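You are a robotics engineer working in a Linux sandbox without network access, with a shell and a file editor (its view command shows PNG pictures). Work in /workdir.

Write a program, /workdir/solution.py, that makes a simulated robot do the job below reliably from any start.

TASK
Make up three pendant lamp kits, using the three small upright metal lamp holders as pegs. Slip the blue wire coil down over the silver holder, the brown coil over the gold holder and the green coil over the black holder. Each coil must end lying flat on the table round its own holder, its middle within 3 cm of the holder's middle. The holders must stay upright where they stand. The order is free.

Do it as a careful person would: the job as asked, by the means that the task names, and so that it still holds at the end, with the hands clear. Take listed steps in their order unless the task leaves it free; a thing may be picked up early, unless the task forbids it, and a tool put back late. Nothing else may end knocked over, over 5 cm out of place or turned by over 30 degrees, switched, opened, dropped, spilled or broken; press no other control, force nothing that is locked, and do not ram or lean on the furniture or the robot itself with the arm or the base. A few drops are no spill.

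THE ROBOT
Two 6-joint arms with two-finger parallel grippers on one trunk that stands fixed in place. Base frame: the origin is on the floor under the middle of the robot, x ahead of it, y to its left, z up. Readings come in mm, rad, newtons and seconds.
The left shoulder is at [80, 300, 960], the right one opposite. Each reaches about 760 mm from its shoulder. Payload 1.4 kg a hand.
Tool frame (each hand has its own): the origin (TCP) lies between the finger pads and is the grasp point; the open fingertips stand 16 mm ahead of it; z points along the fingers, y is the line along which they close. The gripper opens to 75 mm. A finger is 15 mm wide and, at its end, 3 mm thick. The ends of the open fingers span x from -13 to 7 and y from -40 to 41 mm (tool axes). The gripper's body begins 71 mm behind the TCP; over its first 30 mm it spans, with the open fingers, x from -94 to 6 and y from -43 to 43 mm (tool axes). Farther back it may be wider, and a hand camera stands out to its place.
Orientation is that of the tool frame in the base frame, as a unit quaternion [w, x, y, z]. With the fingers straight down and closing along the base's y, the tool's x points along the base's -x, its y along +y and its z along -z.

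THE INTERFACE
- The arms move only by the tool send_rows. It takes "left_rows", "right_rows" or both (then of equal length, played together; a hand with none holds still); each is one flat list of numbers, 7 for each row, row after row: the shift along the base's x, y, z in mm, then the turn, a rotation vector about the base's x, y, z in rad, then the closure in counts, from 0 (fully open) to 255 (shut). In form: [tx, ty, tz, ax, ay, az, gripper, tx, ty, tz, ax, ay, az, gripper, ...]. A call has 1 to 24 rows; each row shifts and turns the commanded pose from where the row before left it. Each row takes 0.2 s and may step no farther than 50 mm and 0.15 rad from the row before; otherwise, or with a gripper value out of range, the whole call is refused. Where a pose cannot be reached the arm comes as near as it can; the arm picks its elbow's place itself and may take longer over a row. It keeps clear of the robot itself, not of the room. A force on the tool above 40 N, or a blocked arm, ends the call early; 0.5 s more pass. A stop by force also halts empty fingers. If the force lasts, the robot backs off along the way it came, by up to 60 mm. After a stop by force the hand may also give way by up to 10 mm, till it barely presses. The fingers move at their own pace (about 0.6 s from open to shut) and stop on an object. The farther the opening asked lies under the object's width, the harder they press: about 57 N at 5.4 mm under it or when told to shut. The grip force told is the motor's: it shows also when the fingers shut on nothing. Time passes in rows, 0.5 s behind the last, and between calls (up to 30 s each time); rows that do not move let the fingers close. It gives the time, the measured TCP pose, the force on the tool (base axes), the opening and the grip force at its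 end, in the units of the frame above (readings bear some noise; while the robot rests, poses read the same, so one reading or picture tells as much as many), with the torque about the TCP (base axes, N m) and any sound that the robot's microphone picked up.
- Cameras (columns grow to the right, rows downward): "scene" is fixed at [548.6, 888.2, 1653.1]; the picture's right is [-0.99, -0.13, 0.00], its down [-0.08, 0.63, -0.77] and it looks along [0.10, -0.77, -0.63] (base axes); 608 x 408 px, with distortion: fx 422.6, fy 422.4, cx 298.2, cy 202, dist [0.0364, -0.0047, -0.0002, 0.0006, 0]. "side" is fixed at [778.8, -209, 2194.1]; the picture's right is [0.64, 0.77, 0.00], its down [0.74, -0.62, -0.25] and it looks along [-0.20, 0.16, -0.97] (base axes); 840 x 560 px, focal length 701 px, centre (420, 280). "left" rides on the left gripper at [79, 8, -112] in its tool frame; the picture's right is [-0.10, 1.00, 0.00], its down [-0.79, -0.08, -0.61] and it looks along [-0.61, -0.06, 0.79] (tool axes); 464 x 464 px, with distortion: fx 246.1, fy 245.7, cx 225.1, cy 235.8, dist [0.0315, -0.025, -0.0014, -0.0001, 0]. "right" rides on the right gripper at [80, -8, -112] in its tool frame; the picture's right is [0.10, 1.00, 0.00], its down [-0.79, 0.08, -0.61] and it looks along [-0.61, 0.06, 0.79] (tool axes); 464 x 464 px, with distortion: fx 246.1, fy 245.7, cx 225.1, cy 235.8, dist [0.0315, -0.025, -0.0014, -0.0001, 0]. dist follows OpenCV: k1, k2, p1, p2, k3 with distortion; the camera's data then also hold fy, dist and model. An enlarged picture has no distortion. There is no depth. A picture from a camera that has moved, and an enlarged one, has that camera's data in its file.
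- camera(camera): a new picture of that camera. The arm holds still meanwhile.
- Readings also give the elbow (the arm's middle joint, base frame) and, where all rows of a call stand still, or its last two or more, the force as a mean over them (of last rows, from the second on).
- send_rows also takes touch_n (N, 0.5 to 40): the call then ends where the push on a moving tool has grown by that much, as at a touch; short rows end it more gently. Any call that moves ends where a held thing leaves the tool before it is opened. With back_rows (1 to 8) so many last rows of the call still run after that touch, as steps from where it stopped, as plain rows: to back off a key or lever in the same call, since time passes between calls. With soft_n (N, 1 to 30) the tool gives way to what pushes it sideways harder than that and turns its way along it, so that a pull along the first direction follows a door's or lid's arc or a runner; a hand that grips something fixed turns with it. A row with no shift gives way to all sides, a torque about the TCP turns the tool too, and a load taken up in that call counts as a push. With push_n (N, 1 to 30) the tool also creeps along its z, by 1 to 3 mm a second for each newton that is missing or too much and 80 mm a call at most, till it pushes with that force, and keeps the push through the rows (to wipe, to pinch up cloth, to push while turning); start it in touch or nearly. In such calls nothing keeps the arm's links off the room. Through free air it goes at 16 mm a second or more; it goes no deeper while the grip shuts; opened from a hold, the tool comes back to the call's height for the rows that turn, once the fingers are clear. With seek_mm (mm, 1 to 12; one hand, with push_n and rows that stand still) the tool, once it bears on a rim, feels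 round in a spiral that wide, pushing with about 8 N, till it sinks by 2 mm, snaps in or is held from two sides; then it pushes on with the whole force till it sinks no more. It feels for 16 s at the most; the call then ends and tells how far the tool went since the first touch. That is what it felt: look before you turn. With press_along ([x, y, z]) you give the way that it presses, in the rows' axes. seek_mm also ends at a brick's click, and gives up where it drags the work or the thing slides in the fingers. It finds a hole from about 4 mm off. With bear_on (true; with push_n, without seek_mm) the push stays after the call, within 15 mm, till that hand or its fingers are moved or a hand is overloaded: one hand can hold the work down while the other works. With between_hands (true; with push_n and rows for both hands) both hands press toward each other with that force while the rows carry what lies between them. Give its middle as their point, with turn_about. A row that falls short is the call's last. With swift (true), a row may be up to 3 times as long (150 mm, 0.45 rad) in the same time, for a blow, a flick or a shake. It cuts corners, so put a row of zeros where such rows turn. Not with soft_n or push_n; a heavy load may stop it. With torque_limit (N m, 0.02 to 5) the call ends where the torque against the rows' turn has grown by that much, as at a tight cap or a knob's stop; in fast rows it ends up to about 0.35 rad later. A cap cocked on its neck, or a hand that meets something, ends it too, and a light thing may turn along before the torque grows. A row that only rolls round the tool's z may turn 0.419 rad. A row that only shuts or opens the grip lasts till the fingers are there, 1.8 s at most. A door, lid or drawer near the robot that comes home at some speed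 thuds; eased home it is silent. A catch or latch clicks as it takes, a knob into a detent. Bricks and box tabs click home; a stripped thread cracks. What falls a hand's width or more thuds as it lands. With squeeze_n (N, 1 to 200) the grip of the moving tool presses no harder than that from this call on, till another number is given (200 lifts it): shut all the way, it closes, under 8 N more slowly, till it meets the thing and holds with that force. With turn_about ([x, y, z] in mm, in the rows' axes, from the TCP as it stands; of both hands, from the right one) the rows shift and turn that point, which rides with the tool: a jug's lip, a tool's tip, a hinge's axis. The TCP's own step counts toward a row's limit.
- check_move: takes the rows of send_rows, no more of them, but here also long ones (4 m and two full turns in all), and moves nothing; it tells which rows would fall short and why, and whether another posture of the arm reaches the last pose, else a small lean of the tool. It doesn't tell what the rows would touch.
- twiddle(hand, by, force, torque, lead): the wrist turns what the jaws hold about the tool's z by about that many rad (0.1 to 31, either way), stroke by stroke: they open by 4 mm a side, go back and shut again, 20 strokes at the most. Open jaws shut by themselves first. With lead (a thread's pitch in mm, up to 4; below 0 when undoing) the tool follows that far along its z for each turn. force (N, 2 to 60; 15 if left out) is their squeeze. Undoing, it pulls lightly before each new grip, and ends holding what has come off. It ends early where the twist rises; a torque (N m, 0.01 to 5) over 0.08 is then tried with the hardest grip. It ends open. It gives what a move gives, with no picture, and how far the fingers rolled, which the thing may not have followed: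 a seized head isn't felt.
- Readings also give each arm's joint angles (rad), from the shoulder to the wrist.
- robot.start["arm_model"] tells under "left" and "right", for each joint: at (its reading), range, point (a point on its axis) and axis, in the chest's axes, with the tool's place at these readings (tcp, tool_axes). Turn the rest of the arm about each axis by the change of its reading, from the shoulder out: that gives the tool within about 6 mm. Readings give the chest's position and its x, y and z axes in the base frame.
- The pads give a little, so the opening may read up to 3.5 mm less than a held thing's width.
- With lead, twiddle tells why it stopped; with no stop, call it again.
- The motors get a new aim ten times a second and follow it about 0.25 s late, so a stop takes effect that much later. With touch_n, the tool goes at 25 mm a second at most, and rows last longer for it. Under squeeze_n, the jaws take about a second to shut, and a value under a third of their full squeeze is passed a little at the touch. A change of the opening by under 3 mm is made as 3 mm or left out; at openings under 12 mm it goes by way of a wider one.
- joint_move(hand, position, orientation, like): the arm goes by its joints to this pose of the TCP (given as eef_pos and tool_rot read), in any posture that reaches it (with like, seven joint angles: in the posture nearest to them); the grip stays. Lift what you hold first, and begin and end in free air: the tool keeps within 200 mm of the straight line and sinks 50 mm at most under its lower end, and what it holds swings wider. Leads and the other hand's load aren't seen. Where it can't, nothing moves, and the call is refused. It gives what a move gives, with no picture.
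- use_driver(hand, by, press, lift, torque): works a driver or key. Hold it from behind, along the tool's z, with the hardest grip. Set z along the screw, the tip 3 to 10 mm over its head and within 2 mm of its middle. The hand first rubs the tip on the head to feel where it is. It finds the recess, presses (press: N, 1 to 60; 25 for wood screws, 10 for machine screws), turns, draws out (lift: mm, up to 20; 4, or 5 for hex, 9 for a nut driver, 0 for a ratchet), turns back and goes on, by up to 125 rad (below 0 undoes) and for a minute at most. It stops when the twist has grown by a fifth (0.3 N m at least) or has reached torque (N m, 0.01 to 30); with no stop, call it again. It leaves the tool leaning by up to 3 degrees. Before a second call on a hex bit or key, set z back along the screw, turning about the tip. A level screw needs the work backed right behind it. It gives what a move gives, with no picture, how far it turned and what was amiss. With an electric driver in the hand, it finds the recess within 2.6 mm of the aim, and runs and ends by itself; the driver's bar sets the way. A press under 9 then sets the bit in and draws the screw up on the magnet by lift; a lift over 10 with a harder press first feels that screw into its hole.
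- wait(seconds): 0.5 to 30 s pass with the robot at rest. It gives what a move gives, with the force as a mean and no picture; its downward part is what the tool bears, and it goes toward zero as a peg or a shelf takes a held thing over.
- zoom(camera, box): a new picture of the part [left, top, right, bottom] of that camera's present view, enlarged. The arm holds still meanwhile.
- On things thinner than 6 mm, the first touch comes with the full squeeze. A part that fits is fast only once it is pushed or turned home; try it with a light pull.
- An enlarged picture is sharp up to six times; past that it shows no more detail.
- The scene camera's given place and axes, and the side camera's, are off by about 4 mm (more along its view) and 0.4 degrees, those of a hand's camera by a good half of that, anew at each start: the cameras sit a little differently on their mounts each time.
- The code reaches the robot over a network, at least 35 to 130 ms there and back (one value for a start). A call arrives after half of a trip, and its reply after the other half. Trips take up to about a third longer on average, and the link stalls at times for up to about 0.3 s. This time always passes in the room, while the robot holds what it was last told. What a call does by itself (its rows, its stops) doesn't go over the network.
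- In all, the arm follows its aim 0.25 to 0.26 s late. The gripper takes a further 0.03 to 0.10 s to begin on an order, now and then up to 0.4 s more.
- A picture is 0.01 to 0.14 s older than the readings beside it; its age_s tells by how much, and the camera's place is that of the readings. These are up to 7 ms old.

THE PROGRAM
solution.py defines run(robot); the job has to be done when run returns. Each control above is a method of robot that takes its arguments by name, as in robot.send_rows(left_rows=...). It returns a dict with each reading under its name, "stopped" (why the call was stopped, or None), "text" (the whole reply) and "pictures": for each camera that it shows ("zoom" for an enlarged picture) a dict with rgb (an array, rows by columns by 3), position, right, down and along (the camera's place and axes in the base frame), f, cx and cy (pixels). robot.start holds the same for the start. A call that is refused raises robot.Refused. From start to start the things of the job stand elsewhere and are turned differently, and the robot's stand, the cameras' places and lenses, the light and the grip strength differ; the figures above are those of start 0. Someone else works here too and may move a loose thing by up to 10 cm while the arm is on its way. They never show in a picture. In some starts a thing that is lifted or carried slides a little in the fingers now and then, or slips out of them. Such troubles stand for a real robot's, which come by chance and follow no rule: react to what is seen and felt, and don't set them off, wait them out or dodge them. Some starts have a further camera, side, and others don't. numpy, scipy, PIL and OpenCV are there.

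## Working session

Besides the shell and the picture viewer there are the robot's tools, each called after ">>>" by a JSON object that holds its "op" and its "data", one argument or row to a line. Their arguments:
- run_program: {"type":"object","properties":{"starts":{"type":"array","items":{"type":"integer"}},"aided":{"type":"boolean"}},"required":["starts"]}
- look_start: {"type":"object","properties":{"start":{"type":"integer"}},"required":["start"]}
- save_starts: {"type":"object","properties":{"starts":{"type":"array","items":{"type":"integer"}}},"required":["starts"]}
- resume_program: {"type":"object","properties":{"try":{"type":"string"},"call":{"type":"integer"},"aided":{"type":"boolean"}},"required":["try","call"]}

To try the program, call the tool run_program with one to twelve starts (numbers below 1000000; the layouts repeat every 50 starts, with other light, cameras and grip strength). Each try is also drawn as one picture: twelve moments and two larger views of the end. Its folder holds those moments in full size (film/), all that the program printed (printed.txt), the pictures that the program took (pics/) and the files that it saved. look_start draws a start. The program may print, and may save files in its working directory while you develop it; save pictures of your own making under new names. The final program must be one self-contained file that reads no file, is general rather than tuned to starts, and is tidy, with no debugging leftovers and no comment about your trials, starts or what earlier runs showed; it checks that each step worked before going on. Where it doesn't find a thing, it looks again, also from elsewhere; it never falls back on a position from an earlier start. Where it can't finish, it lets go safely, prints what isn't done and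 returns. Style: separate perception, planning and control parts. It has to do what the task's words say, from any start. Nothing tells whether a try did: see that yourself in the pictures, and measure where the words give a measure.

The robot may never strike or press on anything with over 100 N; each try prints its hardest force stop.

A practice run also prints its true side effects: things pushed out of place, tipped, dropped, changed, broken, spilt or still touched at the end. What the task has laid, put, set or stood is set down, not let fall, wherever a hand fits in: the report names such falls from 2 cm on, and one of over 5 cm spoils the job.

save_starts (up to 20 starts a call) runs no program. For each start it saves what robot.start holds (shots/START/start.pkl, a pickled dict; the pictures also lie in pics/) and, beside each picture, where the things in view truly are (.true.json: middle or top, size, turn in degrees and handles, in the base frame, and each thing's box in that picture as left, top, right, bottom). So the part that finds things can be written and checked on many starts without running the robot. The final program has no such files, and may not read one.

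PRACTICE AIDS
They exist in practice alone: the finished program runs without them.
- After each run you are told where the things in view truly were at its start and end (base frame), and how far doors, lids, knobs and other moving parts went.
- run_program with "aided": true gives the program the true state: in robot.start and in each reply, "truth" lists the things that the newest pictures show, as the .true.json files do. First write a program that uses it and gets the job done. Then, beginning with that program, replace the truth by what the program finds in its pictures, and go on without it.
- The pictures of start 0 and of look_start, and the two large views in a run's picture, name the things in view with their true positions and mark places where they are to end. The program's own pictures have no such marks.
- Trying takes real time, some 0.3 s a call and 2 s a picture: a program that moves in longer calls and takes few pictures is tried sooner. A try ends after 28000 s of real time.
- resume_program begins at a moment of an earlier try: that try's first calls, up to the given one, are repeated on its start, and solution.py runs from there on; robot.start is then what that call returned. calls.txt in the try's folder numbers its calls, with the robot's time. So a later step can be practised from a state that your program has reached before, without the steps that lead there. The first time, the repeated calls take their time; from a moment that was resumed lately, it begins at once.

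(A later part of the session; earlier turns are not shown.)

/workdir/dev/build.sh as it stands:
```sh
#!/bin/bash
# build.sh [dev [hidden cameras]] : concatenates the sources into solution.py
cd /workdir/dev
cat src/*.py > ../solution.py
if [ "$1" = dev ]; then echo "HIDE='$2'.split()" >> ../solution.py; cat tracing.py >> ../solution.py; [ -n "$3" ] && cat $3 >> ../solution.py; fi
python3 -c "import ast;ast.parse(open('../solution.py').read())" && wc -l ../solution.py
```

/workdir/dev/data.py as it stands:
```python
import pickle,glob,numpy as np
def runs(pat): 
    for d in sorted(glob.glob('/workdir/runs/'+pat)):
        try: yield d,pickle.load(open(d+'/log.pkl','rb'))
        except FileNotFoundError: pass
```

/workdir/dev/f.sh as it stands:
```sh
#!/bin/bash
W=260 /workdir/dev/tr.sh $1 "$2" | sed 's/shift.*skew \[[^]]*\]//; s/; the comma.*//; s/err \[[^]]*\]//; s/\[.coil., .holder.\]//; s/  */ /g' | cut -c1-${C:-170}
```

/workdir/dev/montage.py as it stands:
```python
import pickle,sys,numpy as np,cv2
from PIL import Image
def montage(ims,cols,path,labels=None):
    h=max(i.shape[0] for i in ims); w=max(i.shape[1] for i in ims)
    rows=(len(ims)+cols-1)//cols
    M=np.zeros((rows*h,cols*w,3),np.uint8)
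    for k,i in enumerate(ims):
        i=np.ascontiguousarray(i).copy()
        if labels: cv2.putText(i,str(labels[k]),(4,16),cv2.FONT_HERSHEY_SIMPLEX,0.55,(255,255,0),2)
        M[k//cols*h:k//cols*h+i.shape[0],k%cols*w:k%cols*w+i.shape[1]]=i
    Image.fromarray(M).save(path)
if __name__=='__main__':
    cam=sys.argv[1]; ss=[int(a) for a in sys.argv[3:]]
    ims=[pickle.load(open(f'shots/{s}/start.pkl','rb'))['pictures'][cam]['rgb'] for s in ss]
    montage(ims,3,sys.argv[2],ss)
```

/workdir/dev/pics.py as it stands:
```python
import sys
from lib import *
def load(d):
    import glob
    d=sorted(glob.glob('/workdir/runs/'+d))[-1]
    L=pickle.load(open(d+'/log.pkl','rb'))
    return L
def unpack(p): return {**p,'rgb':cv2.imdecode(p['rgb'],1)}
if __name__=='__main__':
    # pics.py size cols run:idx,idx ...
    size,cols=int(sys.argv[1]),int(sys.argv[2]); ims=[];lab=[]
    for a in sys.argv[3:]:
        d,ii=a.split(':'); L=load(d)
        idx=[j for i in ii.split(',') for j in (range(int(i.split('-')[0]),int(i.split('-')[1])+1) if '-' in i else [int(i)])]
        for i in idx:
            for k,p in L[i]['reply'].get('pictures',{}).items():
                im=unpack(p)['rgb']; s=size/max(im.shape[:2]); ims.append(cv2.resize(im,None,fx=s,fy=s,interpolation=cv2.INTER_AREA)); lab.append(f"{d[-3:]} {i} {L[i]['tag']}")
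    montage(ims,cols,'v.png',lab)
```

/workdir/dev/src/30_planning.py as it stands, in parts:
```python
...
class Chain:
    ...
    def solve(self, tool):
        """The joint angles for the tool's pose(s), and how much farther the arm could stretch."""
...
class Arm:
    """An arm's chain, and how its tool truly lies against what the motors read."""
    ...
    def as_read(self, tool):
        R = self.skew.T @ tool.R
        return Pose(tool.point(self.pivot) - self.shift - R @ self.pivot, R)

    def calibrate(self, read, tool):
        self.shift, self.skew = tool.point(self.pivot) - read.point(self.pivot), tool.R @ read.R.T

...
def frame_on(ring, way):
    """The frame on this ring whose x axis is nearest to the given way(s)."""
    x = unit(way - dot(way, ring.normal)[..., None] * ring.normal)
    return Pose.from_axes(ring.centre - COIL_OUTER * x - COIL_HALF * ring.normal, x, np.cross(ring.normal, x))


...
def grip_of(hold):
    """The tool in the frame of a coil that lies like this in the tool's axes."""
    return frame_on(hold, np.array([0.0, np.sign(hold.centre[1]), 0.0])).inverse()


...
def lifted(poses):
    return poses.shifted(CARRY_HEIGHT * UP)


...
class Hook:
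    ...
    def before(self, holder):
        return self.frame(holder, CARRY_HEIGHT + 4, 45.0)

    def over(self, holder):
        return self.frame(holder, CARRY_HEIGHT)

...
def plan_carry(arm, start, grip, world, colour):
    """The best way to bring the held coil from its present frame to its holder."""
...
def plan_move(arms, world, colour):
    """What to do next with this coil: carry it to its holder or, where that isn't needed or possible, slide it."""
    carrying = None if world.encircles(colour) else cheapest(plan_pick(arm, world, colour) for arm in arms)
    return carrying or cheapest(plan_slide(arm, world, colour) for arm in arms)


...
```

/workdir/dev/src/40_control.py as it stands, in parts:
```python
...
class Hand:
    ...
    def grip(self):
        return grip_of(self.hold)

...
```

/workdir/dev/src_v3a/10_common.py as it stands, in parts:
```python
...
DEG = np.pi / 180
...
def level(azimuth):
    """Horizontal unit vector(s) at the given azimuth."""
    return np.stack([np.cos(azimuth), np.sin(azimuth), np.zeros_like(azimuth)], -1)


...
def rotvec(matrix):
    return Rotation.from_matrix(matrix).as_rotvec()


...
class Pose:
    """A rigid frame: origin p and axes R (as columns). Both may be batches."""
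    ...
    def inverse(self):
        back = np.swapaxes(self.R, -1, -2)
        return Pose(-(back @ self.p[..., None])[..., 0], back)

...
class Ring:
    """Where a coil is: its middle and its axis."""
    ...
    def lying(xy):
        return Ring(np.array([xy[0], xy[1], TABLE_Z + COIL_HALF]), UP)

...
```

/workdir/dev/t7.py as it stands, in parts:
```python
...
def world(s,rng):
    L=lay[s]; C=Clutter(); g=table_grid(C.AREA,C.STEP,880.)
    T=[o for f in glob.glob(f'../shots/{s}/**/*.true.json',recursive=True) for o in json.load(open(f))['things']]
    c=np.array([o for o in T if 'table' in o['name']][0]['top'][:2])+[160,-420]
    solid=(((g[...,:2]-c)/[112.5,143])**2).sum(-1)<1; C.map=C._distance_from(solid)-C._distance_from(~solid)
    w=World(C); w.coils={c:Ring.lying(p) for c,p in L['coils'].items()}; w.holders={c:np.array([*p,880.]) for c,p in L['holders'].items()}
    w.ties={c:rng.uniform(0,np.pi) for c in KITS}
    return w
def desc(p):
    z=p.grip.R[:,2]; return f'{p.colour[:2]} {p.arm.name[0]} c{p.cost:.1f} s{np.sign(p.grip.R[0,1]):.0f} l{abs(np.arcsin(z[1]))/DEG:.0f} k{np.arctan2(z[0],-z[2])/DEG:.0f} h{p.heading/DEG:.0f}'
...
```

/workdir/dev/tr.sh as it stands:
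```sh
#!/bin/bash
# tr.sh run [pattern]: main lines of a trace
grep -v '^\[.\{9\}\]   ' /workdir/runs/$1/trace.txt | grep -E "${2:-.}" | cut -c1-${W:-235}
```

```bash
cd /workdir/dev; cat t7.py | head -24 | cut -c1-200; cat lib.py | head -12 | cut -c1-160; cat > t51.py <<'EOF'
from t7 import *
import lib
for s in (8,18,19,13,6,2,10,11):
    for seed in range(2):
        out=[]
        for ep in (0,31):
            plan_move.__globals__['EASY_PITCH']=ep*DEG
            w=world(s,np.random.default_rng(seed))
            for k in('blue','green'): w.coils[k]=Ring.lying(w.holders[k]+[8,0,0])
            p=plan_move(arms,w,'brown')
            if p.goal is not None: out.append('slide'); continue
            cc=plan_carry(p.arm,lifted(frame_on(w.coils['brown'],level(p.heading))),p.grip,w,'brown')
            a,sl=p.arm.chain.solve(cc.hook.over(w.holders['brown'])@p.grip); a2,_=p.arm.chain.solve(cc.hook.before(w.holders['brown'])@p.grip)
            out.append(f"{desc(p)} tilt {cc.hook.tilt/DEG:.0f} pitch {a[1:4].sum()/DEG:.0f} slack {sl:.0f}")
        print(s,' || '.join(out))
EOF
python3 t51.py
```

```text
from lib import *
import json,glob,sys
lay=pickle.load(open('layouts.pkl','rb'))
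st=pickle.load(open('../shots/0/start.pkl','rb'))
arms=[Arm(st,n) for n in('left','right')]
def world(s,rng):
    L=lay[s]; C=Clutter(); g=table_grid(C.AREA,C.STEP,880.)
    T=[o for f in glob.glob(f'../shots/{s}/**/*.true.json',recursive=True) for o in json.load(open(f))['things']]
    c=np.array([o for o in T if 'table' in o['name']][0]['top'][:2])+[160,-420]
    solid=(((g[...,:2]-c)/[112.5,143])**2).sum(-1)<1; C.map=C._distance_from(solid)-C._distance_from(~solid)
    w=World(C); w.coils={c:Ring.lying(p) for c,p in L['coils'].items()}; w.holders={c:np.array([*p,880.]) for c,p in L['holders'].items()}
    w.ties={c:rng.uniform(0,np.pi) for c in KITS}
    return w
def desc(p):
    z=p.grip.R[:,2]; return f'{p.colour[:2]} {p.arm.name[0]} c{p.cost:.1f} s{np.sign(p.grip.R[0,1]):.0f} l{abs(np.arcsin(z[1]))/DEG:.0f} k{np.arctan2(z[0],-z[2])/DEG:.0f} h{p.heading/DEG:.0f}'
if __name__=='__main__':
  rng=np.random.default_rng(0)
  for s in lay:
    w=world(s,rng); out=[]; t=time.time()
    while True:
        p=cheapest(plan_move(arms,w,c) for c in KITS if not w.is_seated(c))
        if p is None or len(out)>4: break
        c=plan_carry(p.arm,lifted(frame_on(w.coils[p.colour],level(p.heading))),p.grip,w,p.colour); h=w.holders[p.colour]
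        sl=p.arm.chain.solve(c.hook.over(h)@p.grip)[1]
import glob as _g
for _f in sorted(_g.glob('/workdir/dev/src/*.py')): exec(compile(open(_f).read(),_f,'exec'))
import pickle,time
from data import runs
from montage import montage
np.set_printoptions(precision=2,suppress=True,linewidth=200)
campose=picture_pose
def quat(q): return Rotation.from_quat([q[1],q[2],q[3],q[0]]).as_matrix()
def mkview(st,p):
    for n in('scene','side'):
        if n in st['pictures'] and np.allclose(st['pictures'][n]['position'],p['position'],atol=.2): return View(p,campose(st['pictures'][n]))
    return View(p,campose(p))
8 br r c4.8 s-1 l32 k0 h-19 tilt 52 pitch 32 slack 23 || br r c4.8 s-1 l32 k0 h-19 tilt 52 pitch 32 slack 23
8 br r c4.8 s-1 l32 k0 h-31 tilt 52 pitch 32 slack 23 || br r c4.8 s-1 l32 k0 h-31 tilt 52 pitch 32 slack 23
18 br r c4.3 s-1 l24 k0 h-19 tilt 56 pitch 32 slack 35 || br r c4.3 s-1 l24 k0 h-19 tilt 56 pitch 32 slack 35
18 br r c4.5 s-1 l24 k0 h-31 tilt 56 pitch 32 slack 35 || br r c4.5 s-1 l24 k0 h-31 tilt 56 pitch 32 slack 35
19 br r c4.2 s-1 l16 k0 h-19 tilt 56 pitch 33 slack 30 || br r c4.2 s-1 l16 k0 h-19 tilt 56 pitch 33 slack 30
19 br r c4.2 s-1 l16 k0 h14 tilt 56 pitch 34 slack 30 || br r c4.2 s-1 l16 k0 h14 tilt 56 pitch 34 slack 30
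13 br r c2.0 s-1 l0 k0 h26 tilt 48 pitch 42 slack 35 || br r c2.0 s-1 l0 k0 h26 tilt 48 pitch 42 slack 35
13 br r c2.0 s1 l0 k0 h14 tilt 48 pitch 42 slack 35 || br r c2.0 s1 l0 k0 h14 tilt 48 pitch 42 slack 35
6 br r c1.9 s-1 l32 k0 h-19 tilt 36 pitch 48 slack 46 || br r c1.9 s-1 l32 k0 h-19 tilt 36 pitch 48 slack 46
6 br r c2.0 s-1 l32 k0 h-31 tilt 36 pitch 45 slack 47 || br r c2.0 s-1 l32 k0 h-31 tilt 36 pitch 45 slack 47
2 br l c2.5 s1 l32 k0 h26 tilt 44 pitch 40 slack 39 || br l c2.5 s1 l32 k0 h26 tilt 44 pitch 40 slack 39
2 br l c2.4 s1 l32 k0 h14 tilt 44 pitch 40 slack 39 || br l c2.4 s1 l32 k0 h14 tilt 44 pitch 40 slack 39
10 br r c1.6 s-1 l24 k0 h-19 tilt 40 pitch 46 slack 39 || br r c1.6 s-1 l24 k0 h-19 tilt 40 pitch 46 slack 39
10 br r c1.7 s-1 l24 k0 h-31 tilt 40 pitch 46 slack 39 || br r c1.7 s-1 l24 k0 h-31 tilt 40 pitch 46 slack 39
11 br r c2.2 s-1 l32 k0 h-19 tilt 40 pitch 44 slack 41 || br r c2.2 s-1 l32 k0 h-19 tilt 40 pitch 44 slack 41
11 br r c2.3 s-1 l32 k0 h-31 tilt 40 pitch 42 slack 41 || br r c2.3 s-1 l32 k0 h-31 tilt 40 pitch 42 slack 41
```

```bash
cd /workdir/dev; cat > t52.py <<'EOF'
from t7 import *
from pics import load
for run,i0,i1 in(('024_start558',104,123),('024_start208',130,149),('020_start258',None,181),('019_start208',None,173)):
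    L=load(run); S=L[i1]['state']; h=S['hands']['right']
    w=world(8,np.random.default_rng(0)); w.coils={c:Ring(*r) for c,r in S['coils'].items()}; w.holders=S['holders']; w.ties=S['ties']
    arm=Arm(L[0]['reply'],'right'); arm.calibrate(Pose(*h['read']),Pose(*h['pose'])); grip=grip_of(Ring(*h['hold'])); fr=Pose(*h['pose'])@grip.inverse()
    print(run,'skew',rotvec(arm.skew)/DEG,'lean',np.arcsin(grip.R[1,2])/DEG,'cant',np.arctan2(grip.R[0,2],-grip.R[2,2])/DEG)
    for ep in(0,31,33):
        plan_move.__globals__['EASY_PITCH']=ep*DEG
        cc=plan_carry(arm,fr,grip,w,'brown'); H=w.holders['brown']
        pp=[arm.chain.solve(arm.as_read(f@grip)) for f in (cc.hook.before(H),cc.hook.over(H))]
        p=plan_move([Arm(L[0]['reply'],n) for n in('left','right')],w,'brown')
        print('  ',ep,f'cost {cc.cost:.1f} heading {cc.hook.heading/DEG:.0f} tilt {cc.hook.tilt/DEG:.0f}',[(round(a[1:4].sum()/DEG),round(s)) for a,s in pp],desc(p))
EOF
python3 t52.py
```

```text
024_start558 skew [-2.82  2.25  0.02] lean 31.671677096822858 cant 1.5559547809928178
   0 cost 2.6 heading -4 tilt 52 [(27, 76), (27, 39)] br r c4.4 s-1 l32 k0 h-21
   31 cost 2.7 heading -4 tilt 48 [(30, 63), (31, 27)] br r c4.4 s-1 l32 k0 h-21
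   33 cost 3.4 heading -4 tilt 48 [(30, 63), (31, 27)] br r c4.5 s1 l32 k0 h70
024_start208 skew [-3.24  2.09 -0.01] lean 31.636025222436064 cant 1.2534239466921706
   0 cost 2.7 heading -5 tilt 52 [(27, 74), (27, 38)] br r c4.8 s-1 l32 k0 h-21
   31 cost 2.8 heading -5 tilt 48 [(31, 61), (31, 25)] br r c4.8 s-1 l32 k0 h-21
   33 cost 3.3 heading 11 tilt 48 [(34, 67), (34, 25)] br r c4.9 s1 l32 k0 h70
020_start258 skew [-2.4   5.49  0.11] lean 37.20718572197136 cant -0.19765717825674287
   0 cost 2.4 heading -4 tilt 48 [(28, 76), (28, 39)] br r c6.7 s-1 l40 k0 h-38
   31 cost 2.5 heading -4 tilt 44 [(31, 62), (31, 25)] br r c7.0 s-1 l40 k0 h-38
   33 cost 2.9 heading -4 tilt 44 [(31, 62), (31, 25)] br r c7.2 s-1 l40 k0 h-38
019_start208 skew [-3.46  1.56 -0.05] lean 32.009711560169066 cant 1.1452064876775265
   0 cost 2.7 heading -5 tilt 52 [(28, 75), (28, 38)] br r c4.8 s-1 l32 k0 h-21
   31 cost 2.8 heading -5 tilt 48 [(31, 62), (31, 25)] br r c4.8 s-1 l32 k0 h-21
   33 cost 3.3 heading -5 tilt 48 [(31, 62), (31, 25)] br r c4.8 s1 l32 k0 h70
```

```bash
cd /workdir; dev/build.sh dev
```

```text
1816 ../solution.py
```

>>> {"op": "run_program", "data": {
  "starts": [558,608,519,569,518,568,563,506,502,511,503,517],
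  "aided": true
}}

```text
start 558: the program ran to its end; ended at 404 s after 197 calls; force stops 0; side effects: none; picture: runs/036_start558/film.png
truly, at the start (base frame, mm): wire coil middle [540.0, 209.0, 895.0], turned 177.0 degrees; store table top [680.0, -50.0, 880.0], turned -90.0 degrees; wire coil middle [543.0, -26.0, 895.0], turned 0.0 degrees; wire coil middle [474.0, -243.0, 895.0], turned 53.0 degrees; lamp holder middle [710.0, -246.0, 911.0], turned -180.0 degrees; lamp holder middle [713.0, 242.0, 911.0], turned -180.0 degrees
truly, at the end (base frame, mm): wire coil middle [719.0, 242.0, 895.0], turned 150.0 degrees; store table top [680.0, -50.0, 880.0], turned -90.0 degrees; wire coil middle [786.0, -36.0, 895.0], turned -33.0 degrees; wire coil middle [718.0, -245.0, 895.0], turned 70.0 degrees
A setback with the brown coil: stopped in row 9 (right hand): the arm was blocked; the commanded pose is now the measured one.

start 608: the program ran to its end; ended at 1194 s after 548 calls; force stops 2, the hardest at 40 N; side effects: holder was pushed out of place; picture: runs/036_start608/film.png
truly, at the start (base frame, mm): wire coil middle [540.0, 209.0, 895.0], turned 177.0 degrees; store table top [680.0, -50.0, 880.0], turned -90.0 degrees; wire coil middle [543.0, -26.0, 895.0], turned 0.0 degrees; wire coil middle [474.0, -243.0, 895.0], turned 53.0 degrees; lamp holder middle [710.0, -246.0, 911.0], turned -180.0 degrees; lamp holder middle [713.0, 242.0, 911.0], turned -180.0 degrees
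truly, at the end (base frame, mm): wire coil middle [717.0, 241.0, 895.0], turned 149.0 degrees; store table top [680.0, -50.0, 880.0], turned -90.0 degrees; wire coil middle [777.0, -99.0, 895.0], turned -24.0 degrees; wire coil middle [716.0, -247.0, 895.0], turned 70.0 degrees
A setback with the brown coil: stopped in row 9 (right hand): the arm was blocked; the commanded pose is now the measured one.
A setback with the brown coil: stopped in row 4 (right hand): the arm was blocked; the commanded pose is now the measured one.
A setback with the brown coil: stopped in row 9 (right hand): the arm was blocked; the commanded pose is now the measured one.
A setback with the brown coil: stopped in row 4 (right hand): the arm was blocked; the commanded pose is now the measured one.
A setback with the brown coil: stopped in row 9 (right hand): the arm was blocked; the commanded pose is now the measured one.
A setback with the brown coil: the fingers missed its wall.
A setback with the brown coil: the fingers missed its wall.
A setback with the brown coil: stopped in row 10 (right hand): the force on the tool passed its limit at 40 N (the readings are from after the stop); the commanded pose is now the measured one.
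A setback with the brown coil: stopped in row 5 (right hand): the held thing left the tool; the commanded pose is now the measured one.
A setback with the brown coil: stopped in row 6 (right hand): the held thing left the tool; the commanded pose is now the measured one.
A setback with the brown coil: stopped in row 3 (right hand): the force on the tool passed its limit at 40 N (the readings are from after the stop); the commanded pose is now the measured one.
A setback with the brown coil: stopped in row 6 (right hand): the held thing left the tool; the commanded pose is now the measured one.
Not done: the brown coil does not lie flat round the gold holder.

start 519: the program ran to its end; ended at 555 s after 247 calls; force stops 0; side effects: none; picture: runs/036_start519/film.png
truly, at the start (base frame, mm): wire coil middle [441.0, 153.0, 895.0], turned 85.0 degrees; store table top [680.0, -100.0, 880.0], turned -90.0 degrees; wire coil middle [459.0, -63.0, 895.0], turned 24.0 degrees; wire coil middle [512.0, -273.0, 895.0], turned 168.0 degrees; lamp holder middle [592.0, 270.0, 911.0], turned -180.0 degrees; lamp holder middle [649.0, -372.0, 911.0], turned -180.0 degrees
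truly, at the end (base frame, mm): wire coil middle [604.0, 279.0, 895.0], turned 66.0 degrees; store table top [680.0, -100.0, 880.0], turned -90.0 degrees; wire coil middle [818.0, -107.0, 895.0], turned 36.0 degrees; wire coil middle [652.0, -375.0, 895.0], turned -168.0 degrees; lamp holder middle [592.0, 270.0, 911.0], turned -180.0 degrees; lamp holder middle [656.0, -375.0, 911.0], turned -180.0 degrees
A setback with the green coil: stopped in row 12 (right hand): the held thing left the tool; the commanded pose is now the measured one.
A setback with the green coil: stopped in row 10 (right hand): the held thing left the tool; the commanded pose is now the measured one.
A setback with the green coil: stopped in row 7 (right hand): the held thing left the tool; the commanded pose is now the measured one.
A setback with the brown coil: stopped in row 7 (right hand): the held thing left the tool; the commanded pose is now the measured one.

start 569: the program ran to its end; ended at 303 s after 144 calls; force stops 0; side effects: none; picture: runs/036_start569/film.png
truly, at the start (base frame, mm): wire coil middle [441.0, 153.0, 895.0], turned 85.0 degrees; store table top [680.0, -100.0, 880.0], turned -90.0 degrees; wire coil middle [459.0, -63.0, 895.0], turned 24.0 degrees; wire coil middle [512.0, -273.0, 895.0], turned 168.0 degrees; lamp holder middle [592.0, 270.0, 911.0], turned -180.0 degrees; lamp holder middle [649.0, -372.0, 911.0], turned -180.0 degrees
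truly, at the end (base frame, mm): wire coil middle [608.0, 276.0, 895.0], turned 67.0 degrees; store table top [680.0, -100.0, 880.0], turned -90.0 degrees; wire coil middle [819.0, -122.0, 895.0], turned 33.0 degrees; wire coil middle [651.0, -377.0, 895.0], turned -173.0 degrees; lamp holder middle [592.0, 270.0, 911.0], turned -180.0 degrees; lamp holder middle [649.0, -372.0, 911.0], turned -180.0 degrees

start 518: the program ran to its end; ended at 377 s after 167 calls; force stops 0; side effects: none; picture: runs/036_start518/film.png
truly, at the start (base frame, mm): wire coil middle [504.0, 265.0, 895.0], turned -95.0 degrees; store table top [680.0, -100.0, 880.0], turned -90.0 degrees; wire coil middle [476.0, 11.0, 895.0], turned 175.0 degrees; wire coil middle [477.0, -371.0, 895.0], turned -31.0 degrees; lamp holder middle [652.0, -379.0, 911.0], turned -180.0 degrees; lamp holder middle [689.0, 139.0, 911.0], turned -180.0 degrees
truly, at the end (base frame, mm): wire coil middle [697.0, 135.0, 895.0], turned -83.0 degrees; store table top [680.0, -100.0, 880.0], turned -90.0 degrees; wire coil middle [813.0, -100.0, 895.0], turned -151.0 degrees; wire coil middle [658.0, -376.0, 895.0], turned -29.0 degrees; lamp holder middle [652.0, -379.0, 911.0], turned -180.0 degrees
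A setback with the brown coil: stopped in row 6 (right hand): the held thing left the tool; the commanded pose is now the measured one.

start 568: the program ran to its end; ended at 413 s after 184 calls; force stops 0; side effects: none; picture: runs/036_start568/film.png
truly, at the start (base frame, mm): wire coil middle [504.0, 265.0, 895.0], turned -95.0 degrees; store table top [680.0, -100.0, 880.0], turned -90.0 degrees; wire coil middle [476.0, 11.0, 895.0], turned 175.0 degrees; wire coil middle [477.0, -371.0, 895.0], turned -31.0 degrees; lamp holder middle [652.0, -379.0, 911.0], turned -180.0 degrees; lamp holder middle [689.0, 139.0, 911.0], turned -180.0 degrees
truly, at the end (base frame, mm): wire coil middle [692.0, 137.0, 895.0], turned -84.0 degrees; store table top [680.0, -100.0, 880.0], turned -90.0 degrees; wire coil middle [813.0, -102.0, 895.0], turned -151.0 degrees; wire coil middle [657.0, -379.0, 895.0], turned -69.0 degrees; lamp holder middle [652.0, -379.0, 911.0], turned -180.0 degrees
A setback with the green coil: stopped in row 5 (right hand): the held thing left the tool; the commanded pose is now the measured one.

start 563: the program ran to its end; ended at 358 s after 165 calls; force stops 0; side effects: none; picture: runs/036_start563/film.png
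truly, at the start (base frame, mm): wire coil middle [469.0, 215.0, 895.0], turned -80.0 degrees; store table top [630.0, -150.0, 880.0], turned -90.0 degrees; wire coil middle [398.0, -111.0, 895.0], turned -89.0 degrees; wire coil middle [448.0, -418.0, 895.0], turned 164.0 degrees; lamp holder middle [571.0, 74.0, 911.0], turned -180.0 degrees; lamp holder middle [727.0, -374.0, 911.0], turned -180.0 degrees
truly, at the end (base frame, mm): wire coil middle [572.0, 77.0, 895.0], turned -54.0 degrees; store table top [630.0, -150.0, 880.0], turned -90.0 degrees; wire coil middle [768.0, -93.0, 895.0], turned -43.0 degrees; wire coil middle [734.0, -359.0, 895.0], turned 174.0 degrees

start 506: the program ran to its end; ended at 332 s after 161 calls; force stops 0; side effects: none; picture: runs/036_start506/film.png
truly, at the start (base frame, mm): wire coil middle [479.0, 304.0, 895.0], turned -59.0 degrees; store table top [630.0, -50.0, 880.0], turned -90.0 degrees; wire coil middle [544.0, -50.0, 895.0], turned -163.0 degrees; wire coil middle [458.0, -296.0, 895.0], turned -85.0 degrees; lamp holder middle [690.0, 205.0, 911.0], turned -180.0 degrees
truly, at the end (base frame, mm): wire coil middle [699.0, 204.0, 895.0], turned -81.0 degrees; store table top [630.0, -50.0, 880.0], turned -90.0 degrees; wire coil middle [700.0, -9.0, 895.0], turned 156.0 degrees; wire coil middle [775.0, -248.0, 895.0], turned -102.0 degrees

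start 502: the program ran to its end; ended at 311 s after 151 calls; force stops 0; side effects: none; picture: runs/036_start502/film.png
truly, at the start (base frame, mm): wire coil middle [464.0, 222.0, 895.0], turned -93.0 degrees; store table top [630.0, -50.0, 880.0], turned -90.0 degrees; wire coil middle [488.0, -32.0, 895.0], turned -167.0 degrees; wire coil middle [477.0, -256.0, 895.0], turned 73.0 degrees; lamp holder middle [626.0, -379.0, 911.0], turned -180.0 degrees; lamp holder middle [722.0, 321.0, 911.0], turned -180.0 degrees
truly, at the end (base frame, mm): wire coil middle [723.0, 323.0, 895.0], turned -74.0 degrees; store table top [630.0, -50.0, 880.0], turned -90.0 degrees; wire coil middle [747.0, 22.0, 895.0], turned 153.0 degrees; wire coil middle [621.0, -370.0, 895.0], turned 60.0 degrees; lamp holder middle [626.0, -379.0, 911.0], turned -180.0 degrees

start 511: the program ran to its end; ended at 307 s after 147 calls; force stops 0; side effects: none; picture: runs/036_start511/film.png
truly, at the start (base frame, mm): wire coil middle [459.0, 277.0, 895.0], turned -33.0 degrees; store table top [680.0, -50.0, 880.0], turned -90.0 degrees; wire coil middle [542.0, -13.0, 895.0], turned 96.0 degrees; wire coil middle [467.0, -275.0, 895.0], turned 112.0 degrees; lamp holder middle [605.0, 270.0, 911.0], turned -180.0 degrees; lamp holder middle [676.0, -241.0, 911.0], turned -180.0 degrees
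truly, at the end (base frame, mm): wire coil middle [616.0, 273.0, 895.0], turned -26.0 degrees; store table top [680.0, -50.0, 880.0], turned -90.0 degrees; wire coil middle [699.0, 22.0, 895.0], turned 61.0 degrees; wire coil middle [687.0, -240.0, 895.0], turned 121.0 degrees; lamp holder middle [605.0, 270.0, 911.0], turned -180.0 degrees; top tool cabinet drawer middle [-100.0, -641.0, 872.0], slid to 0.0 (shut 0.0, open 375.0)
truly, parts that move: top tool cabinet drawer slides from 0 (shut) to 375 (open) mm: 0 at the start, 0 to 0 on the way, 0 at the end

start 503: the program ran to its end; ended at 447 s after 195 calls; force stops 0; side effects: holder was pushed out of place; picture: runs/036_start503/film.png
truly, at the start (base frame, mm): wire coil middle [521.0, 274.0, 895.0], turned 60.0 degrees; store table top [680.0, -100.0, 880.0], turned -90.0 degrees; wire coil middle [467.0, -84.0, 895.0], turned 99.0 degrees; wire coil middle [452.0, -311.0, 895.0], turned -19.0 degrees; lamp holder middle [627.0, -77.0, 911.0], turned -180.0 degrees; lamp holder middle [749.0, 253.0, 911.0], turned -180.0 degrees
truly, at the end (base frame, mm): wire coil middle [756.0, 248.0, 895.0], turned 23.0 degrees; store table top [680.0, -100.0, 880.0], turned -90.0 degrees; wire coil middle [644.0, -74.0, 895.0], turned 133.0 degrees; wire coil middle [799.0, -279.0, 895.0], turned -28.0 degrees
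A setback with the brown coil: stopped in row 6 (right hand): the held thing left the tool; the commanded pose is now the measured one.
A setback with the brown coil: stopped in row 12 (right hand): the held thing left the tool; the commanded pose is now the measured one.
A setback with the green coil: stopped in row 8 (right hand): the held thing left the tool; the commanded pose is now the measured one.
Not done: the green coil does not lie flat round the black holder.

start 517: the program ran to its end; ended at 458 s after 201 calls; force stops 0; side effects: none; picture: runs/036_start517/film.png
truly, at the start (base frame, mm): wire coil middle [529.0, 136.0, 895.0], turned 3.0 degrees; store table top [680.0, -100.0, 880.0], turned -90.0 degrees; wire coil middle [465.0, -66.0, 895.0], turned 73.0 degrees; wire coil middle [463.0, -310.0, 895.0], turned 56.0 degrees; lamp holder middle [609.0, -403.0, 911.0], turned -180.0 degrees; lamp holder middle [709.0, 317.0, 911.0], turned -180.0 degrees; lamp holder middle [656.0, -66.0, 911.0], turned -180.0 degrees
truly, at the end (base frame, mm): wire coil middle [715.0, 320.0, 895.0], turned -14.0 degrees; store table top [680.0, -100.0, 880.0], turned -90.0 degrees; wire coil middle [662.0, -64.0, 895.0], turned 53.0 degrees; wire coil middle [614.0, -407.0, 895.0], turned 59.0 degrees; lamp holder middle [609.0, -403.0, 911.0], turned -180.0 degrees
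A setback with the brown coil: stopped in row 7 (right hand): the held thing left the tool; the commanded pose is now the measured one.
A setback with the brown coil: stopped in row 8 (right hand): the held thing left the tool; the commanded pose is now the measured one.
```

```bash
cd /workdir/dev; C=190 ./f.sh 036_start503 | grep -v "measure scene \(blue\|brown\)" | sed -n '/PICK green/,$p' | head -50
```

```text
[ 72 166.5] PICK green right cost 1.1 heading 5 side -1 lean 0 cant 0 goal None
[ 77 192.1] sight ring [ 453.4 -314.8 894.5] tilt 0 h 0 dt 0 holder [ 768.6 -275.1] RELERR [-0.2 0.3] tie 162 
[ 83 212.1] TOOK green right cost 1.1 heading 5 side -1 lean 0 cant 0 goal None gap 22.1
[ 87 214.7] track ring [ 452.3 -313. 916. ] tilt 0 h 21 dt 0 holder [ 769.1 -275. ] RELERR [-0.8 0.1] grip [ 15. -12.2 18. ] 0.01 gap 22.1 sl 147
[ 93 227.1] track ring [ 703.4 -288. 973.7] tilt 40 h 34 dt 0 holder [ 768.6 -274.5] RELERR [0.7 0.5] grip [ 15.3 -12.3 18.3] 0.0 gap 22.1 sl 70
[ 93 227.1] hook heading 2 tilt 44 depth 72 aside 0
[ 98 233.8] track ring [ 744.2 -279.1 971.9] tilt 44 h 29 dt 0 holder [ 768.8 -275. ] RELERR [0.4 1. ] grip [ 15.1 -12.2 18.1] 0.0 gap 22.1 sl 42
[ 99 238.7] STOP/SOUND stopped in row 8 (right hand): the held thing left the tool
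[ 99 238.7] lower SETBACK stopped in row 8 (right hand): the held thing left the tool
[ 99 238.7] hook_on SETBACK stopped in row 8 (right hand): the held thing left the tool
[ 99 238.7] deliver SETBACK stopped in row 8 (right hand): the held thing left the tool
[108 247.9] measure scene green ring [ 800.9 -283.1 894.5] tilt 0 h 0 dt 0 holder [ 826. -286.3] RELERR [-57.2 11.2] tie 152 hat 102 off 25 
[108 247.9] PICK blue left cost 1.1 heading 38 side 1 lean 16 cant 0 goal None
[113 270.4] sight ring [523. 270.9 894.5] tilt 0 h 0 dt 0 holder [751.3 249.7] RELERR [-0.3 0.2] tie 62 
[120 288.9] TOOK blue left cost 1.1 heading 38 side 1 lean 16 cant 0 goal None gap 22.1
[124 291.3] track ring [521.6 269. 914.4] tilt 0 h 19 dt 0 holder [751.3 249.7] RELERR [-0.7 0.3] grip [14. 4.7 16.5] -0.01 gap 22.1 sl 89
[130 302.7] track ring [686.2 235.8 966.9] tilt 39 h 29 dt 0 holder [751.3 249.7] RELERR [-0.1 0.1] grip [14.2 4.3 13.6] 0.01 gap 22.1 sl 79
[130 302.7] hook heading 4 tilt 36 depth 72 aside 0
[134 307.6] track ring [733. 243.8 962.9] tilt 36 h 27 dt 0 holder [751.3 249.7] RELERR [-0.3 0.1] grip [14.3 4.3 13.5] 0.01 gap 22.1 sl 31
[139 315.0] track* ring [735. 246.8 937.9] tilt 37 h 2 dt -0 holder [751.3 249.2] RELERR [-0.3 0.5] grip [14.3 3.8 12.9] 0.01 gap 22.1 sl 43
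[139 315.0] HOOKED True room 19
[151 338.2] measure scene green ring [ 801.1 -283.2 894.5] tilt 0 h 0 dt 0 holder [ 826.3 -286.6] RELERR [-57.2 11.4] tie 152 hat 101 off 25 
[151 338.2] PICK brown right cost 2.1 heading -0 side -1 lean 32 cant 0 goal None
[156 363.4] sight ring [539.8 -74.5 894.5] tilt 0 h 0 dt 0 holder [637.4 -80.3] RELERR [-0.6 -0.2] tie 114 
[163 382.8] TOOK brown right cost 2.1 heading -0 side -1 lean 32 cant 0 goal None gap 22.1
[167 385.5] track ring [536.2 -74.8 916.4] tilt 1 h 21 dt 1 holder [637.2 -80.8] RELERR [-1. -0.] grip [17.2 3.7 14.2] 0.01 gap 22.1 sl 58
[172 395.2] track ring [575. -92.9 970.7] tilt 36 h 35 dt -0 holder [637.2 -79.8] RELERR [-0.2 -0.2] grip [16.2 1.4 16. ] 0.0 gap 22.1 sl 136
[172 395.2] hook heading 21 tilt 32 depth 72 aside 0
[178 403.4] track ring [624.7 -85.7 958.4] tilt 32 h 27 dt -0 holder [637.4 -80.5] RELERR [-0.8 -0.1] grip [16.2 1.3 16. ] 0.0 gap 22.1 sl 70
[183 410.6] track* ring [624.2 -86.2 931.9] tilt 32 h -0 dt 0 holder [637.4 -81. ] RELERR [-0.2 -0.2] grip [15.7 1.7 16.4] -0.01 gap 22.1 sl 84
[183 410.6] HOOKED True room 17
[195 434.8] measure scene green ring [ 801. -283.1 894.5] tilt 0 h 0 dt 0 holder [ 826.3 -286.8] RELERR [-0.3 0.8] tie 152 hat 101 off 26 
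[195 434.8] cpu 218
```

View /workdir/runs/036_start503/film.png

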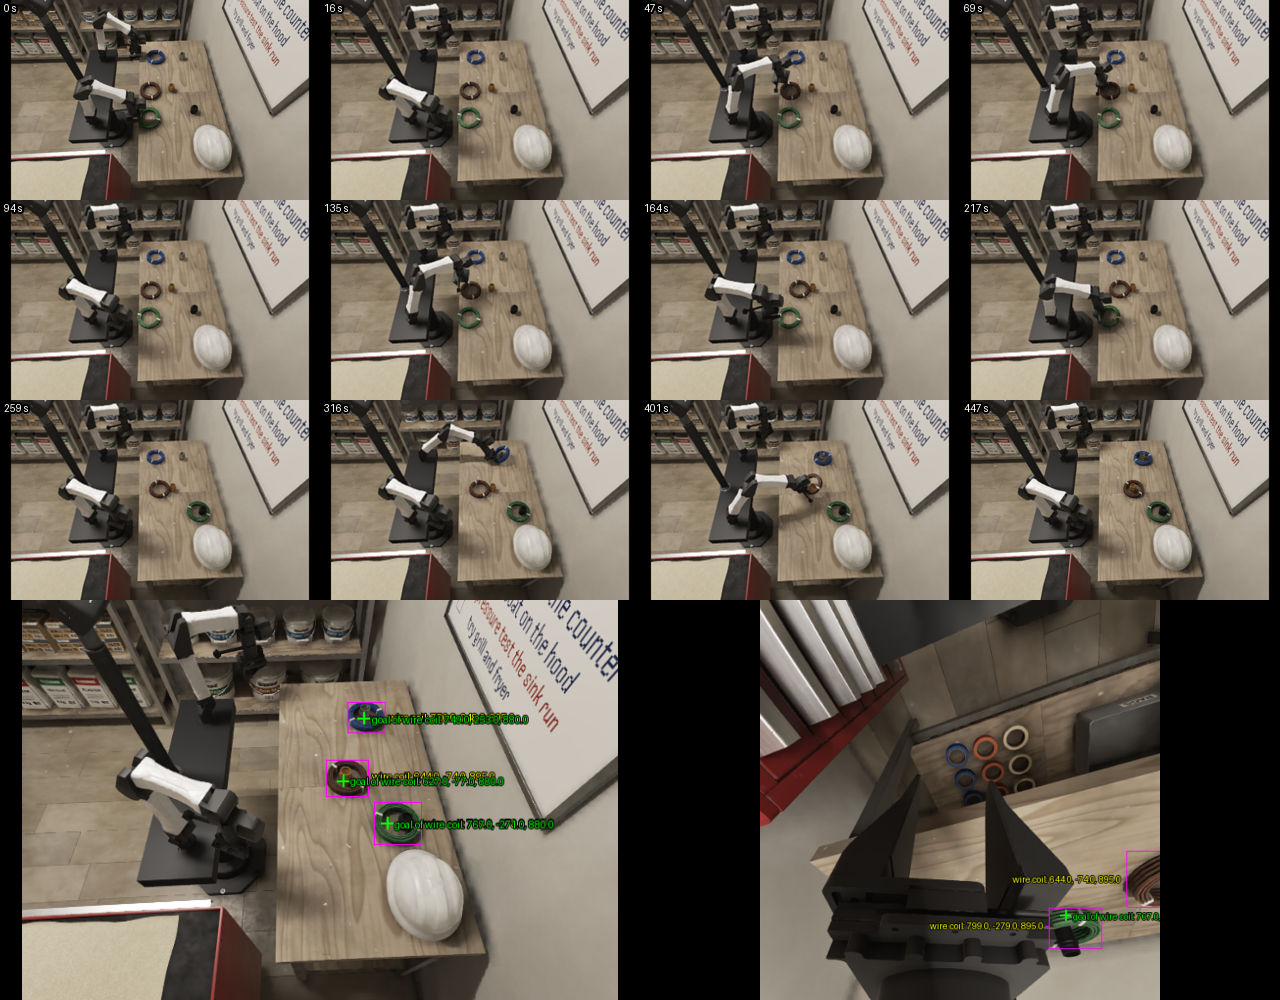

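```bash
cd /workdir/dev; C=175 ./f.sh 036_start608 | grep -v "measure scene \(blue\|green\)\|deliver SETBACK\|approach SETBACK\|hook_on SETBACK\|TOOK\|sight" | sed -n '/PICK brown/,$p' | sed 's/RELERR \[[^]]*\]//; s/stopped in//; s/(right hand)//' | head -75
```

```text
[101 197.2] PICK brown right cost 4.4 heading -22 side -1 lean 32 cant 0 goal None
[118 245.4] track ring [541.1 -18.4 917.7] tilt 0 h 23 dt 0 holder [777.9 -33.7]  grip [16.4 0. 17.7] 0.02 gap 21.9 sl 52
[123 254.2] track ring [704.6 -27.8 980.3] tilt 48 h 35 dt 0 holder [777.8 -33.4]  grip [15.2 -1.7 19.5] 0.01 gap 21.9 sl 63
[123 254.2] hook heading -4 tilt 48 depth 72 aside 0
[127 258.8] track ring [747.9 -29. 977.8] tilt 49 h 31 dt 1 holder [777.5 -34.1]  grip [14.5 -2.3 20.3] 0.01 gap 21.9 sl 29
[128 264.6] STOP/SOUND  row 9 : the arm was blocked
[128 264.6] lower SETBACK  row 9 : the arm was blocked
[134 273.3] track ring [523.7 -20.1 975.6] tilt 48 h 30 dt 0 holder [778.1 -33.8]  grip [14.7 -2.1 19.7] 0.01 gap 21.9 sl 202
[148 300.3] measure scene brown ring [554.4 -26.3 894.5] tilt 0 h 0 dt 0 holder [778.1 -33.8]  tie 14 hat 387 off 224 
[148 300.3] PICK brown right cost 4.7 heading 82 side 1 lean 32 cant 0 goal None
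[171 356.1] track ring [557.6 -30.5 916.7] tilt 1 h 21 dt 0 holder [777.8 -33.8]  grip [19.9 -3.8 13.6] 0.01 gap 21.9 sl 57
[175 370.5] STOP/SOUND  row 4 : the arm was blocked
[183 382.0] track ring [ 521.8 -219.6 979.6] tilt 46 h 35 dt 0 holder [778.1 -33.6]  grip [18. -2. 15.1] 0.0 gap 21.9 sl 263
[197 408.1] measure scene brown ring [ 557.3 -198.5 894.5] tilt 0 h 0 dt 0 holder [778.1 -33.6]  tie 144 hat 259 off 276 
[197 408.1] PICK brown right cost 4.3 heading 31 side 1 lean 24 cant 0 goal None
[216 457.5] track ring [ 554.3 -198.7 915.2] tilt 1 h 20 dt 1 holder [778.1 -33.6]  grip [19.2 3.2 12.5] 0.01 gap 21.9 sl 69
[222 471.4] track ring [710.8 -79.4 985.2] tilt 51 h 37 dt -1 holder [777.8 -33.6]  grip [18.5 3.5 13.2] 0.01 gap 21.9 sl 71
[222 471.4] hook heading 28 tilt 52 depth 72 aside 0
[226 476.2] track ring [746.2 -52.2 979.1] tilt 53 h 30 dt 0 holder [777.3 -35.1]  grip [18.6 3.5 13.3] 0.01 gap 21.9 sl 36
[227 482.0] STOP/SOUND  row 9 : the arm was blocked
[227 482.0] lower SETBACK  row 9 : the arm was blocked
[234 492.1] track ring [ 546.1 -157.7 977.3] tilt 52 h 29 dt 1 holder [778.1 -33.6]  grip [18.3 3.2 12.7] 0.01 gap 21.9 sl 245
[248 519.0] measure scene brown ring [ 580.8 -141.9 894.5] tilt 0 h 0 dt 0 holder [777.8 -33.8]  tie 136 hat 281 off 225 
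[248 519.0] PICK brown right cost 4.9 heading -67 side -1 lean 32 cant 0 goal None
[266 565.1] track ring [ 578.2 -139.4 916.1] tilt 1 h 20 dt -0 holder [778.1 -33.8]  grip [15.9 5.1 12. ] 0.01 gap 21.9 sl 56
[275 581.5] track ring [710. -26.7 992.3] tilt 49 h 46 dt 0 holder [777.6 -33.8]  grip [15.1 2.3 14. ] 0.0 gap 21.9 sl 63
[275 581.5] hook heading -4 tilt 48 depth 72 aside 0
[278 589.5] STOP/SOUND  row 4 : the arm was blocked
[286 601.2] track ring [516.8 -29.2 975.2] tilt 43 h 33 dt 0 holder [777.8 -33.6]  grip [15.1 2.5 13.8] 0.01 gap 21.9 sl 201
[300 626.8] measure scene brown ring [548.5 -34.4 894.5] tilt 0 h 0 dt 0 holder [777.8 -33.8]  tie 16 hat 384 off 229 
[300 626.8] PICK brown right cost 5.3 heading 84 side 1 lean 32 cant 0 goal None
[318 669.8] track ring [551. -36.8 916. ] tilt 1 h 21 dt 1 holder [778.1 -33.1]  grip [20.2 -0.4 13.4] 0.01 gap 21.9 sl 59
[324 681.4] track ring [717.6 -84.9 986.4] tilt 52 h 38 dt 0 holder [777.8 -33.6]  grip [19.1 1.4 14.6] 0.01 gap 21.9 sl 76
[324 681.4] hook heading 36 tilt 48 depth 72 aside 0
[328 686.3] track ring [755.8 -58. 976.4] tilt 49 h 30 dt -0 holder [777.8 -34.6]  grip [18.7 1. 15.1] 0.0 gap 21.9 sl 25
[329 691.7] STOP/SOUND  row 9 : the arm was blocked
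[329 691.7] lower SETBACK  row 9 : the arm was blocked
[333 695.8] track ring [ 686.1 -105.3 977.9] tilt 49 h 32 dt 1 holder [778.1 -33.3]  grip [18.3 1.2 15.3] -0.0 gap 21.9 sl 103
[347 722.2] measure scene brown ring [719.6 -81. 894.5] tilt 0 h 0 dt 0 holder [800.3 -23.3]  tie 144 hat 264 off 99 
[347 722.2] PICK brown right cost 4.9 heading -13 side -1 lean 36 cant 30 goal [-244. -81.7 14.5]
[370 782.6] take SETBACK the fingers missed its wall
[380 794.3] measure scene brown ring [732.3 -83.9 894.5] tilt 0 h 0 dt 0 holder [805.8 -21.1]  tie 142 hat 257 off 97 
[380 794.3] PICK brown right cost 6.3 heading -8 side -1 lean 36 cant 30 goal [-251.8 -87.3 14.5]
[403 855.2] take SETBACK the fingers missed its wall
[413 867.3] measure scene brown ring [745.6 -87.4 894.5] tilt 0 h 0 dt 0 holder [816.2 -17.4]  tie 142 hat 251 off 99 
[413 867.3] PICK brown right cost 7.9 heading -15 side -1 lean 36 cant 30 goal [-280.4 -59.9 14.5]
[425 911.5] STOP/SOUND  row 10 : the force on the tool passed its limit at 40 N (the readings are from after the stop)
[425 911.5] straddle SETBACK  row 10 : the force on the tool passed its limit
[425 911.5] take SETBACK  row 10 : the force on the tool passed its limit
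[435 922.2] measure scene brown ring [745.5 -87.5 894.5] tilt 0 h 0 dt 0 holder [816.2 -17.2]  tie 142 hat 251 off 100 
[435 922.2] PICK brown right cost 8.4 heading -15 side -1 lean 36 cant 30 goal [-280.4 -60.2 14.5]
[455 977.9] nudge [-0. -0. -3.] lead [-2.2 -1. -7.8]
[458 977.9] track* ring [744.3 -86.4 895.4] tilt 1 h 0 dt 1 holder [816.1 -17.2]  grip [ 9.7 2.8 30.4] 0.42 gap 27.0 sl 21
[459 983.3] STOP/SOUND  row 5 : the held thing left the tool
[459 983.3] nudge SETBACK  row 5 : the held thing left the tool
[459 983.3] slide SETBACK  row 5 : the held thing left the tool
[469 996.8] measure scene brown ring [750.6 -90. 894.5] tilt 0 h 0 dt 0 holder [816.8 -17.2]  tie 142 hat 247 off 98 
[469 996.8] PICK brown right cost 9.5 heading -31 side -1 lean 48 cant 30 goal [-270.8 -25.2 14.5]
[471 1019.5] transit 14 off [-1.7 -2.9 2.9] lag [-0.1 -0.8 0.8 0. -0.4 0.1] trim [0. 0. 0. 0. 0. 0.]
[472 1019.5] fit [207] sup 0.88 mis 11 [-19.7 -18.5 22.7] 4.0
[474 1019.5] fit [236, 223] sup 1.00 mis 27 [-0.5 -9.7 0.7] 0.0
[475 1029.3] straddle 2 off [ 0.2 -2.4 -13. ] lag [-0.1 1.1 0. 0.3 -0.2 -0.2] trim [0. 0. 0. 0. 0. 0.]
[476 1030.7] straddle 1 off [ 0.5 -1.5 -0.8] lag [-0. -0. 0.2 -0.2 -0.4 -0.1] trim [ 0.1 -0.9 -0. -0.2 0.2 0.2]
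[477 1033.2] straddle 6 off [-0.6 -0. 15.1] lag [-0. -1.7 0.6 -0.1 0.3 -0.2] trim [ 0.1 -0.9 -0. -0.2 0.2 0.2]
[478 1034.6] straddle 1 off [1.4 0.9 4.9] lag [-0. -0.3 0.1 -0.6 0.1 0.1] trim [ 0.1 0.5 -0.5 -0.1 -0. 0.3]
[479 1035.9] straddle 1 off [1.2 0.9 2.3] lag [-0. -0.1 -0. -0.4 0.2 0.1] trim [ 0.2 0.7 -0.6 0.4 -0.1 0.2]
[480 1035.9] fit [203] sup 0.54 mis 19 [ 2.4 4.2 -1.5] 1.2
[481 1038.0] straddle 1 off [2.2 3.3 3.1] lag [ 0.2 0.3 -0.8 -0.3 0.1 0.1] trim [ 0.4 0.9 0.2 -1.2 -0.4 0.4]
[482 1039.4] straddle 1 off [ 1.3 2.2 -2.2] lag [ 0.1 0.4 0.2 -1. -0. 0.2] trim [ 0.3 0.7 0.9 -0.9 -0.5 0.3]
[483 1041.0] straddle 2 off [3.5 3.5 7.4] lag [ 0.2 -0.1 -0.3 -1.2 -0. 0.2] trim [ 0.3 0.7 0.9 -0.9 -0.5 0.3]
[485 1046.1] nudge [-0. -0. -3.] lead [ -9. 0.6 -24.4]
[486 1046.1] fit [213] sup 0.54 mis 20 [ 8.8 8.3 -1.9] 0.4
[486 1046.1] fit [213] sup 0.58 mis 23 [ 6.7 17.1 1.8] 4.2
[486 1046.1] fit [213] sup 0.54 mis 21 [-8.9 -2.3 12.5] 0.9
[488 1046.1] fit [207, 248] sup 0.88 mis 26 [-10.5 -20.2 -4.1] 3.7
```

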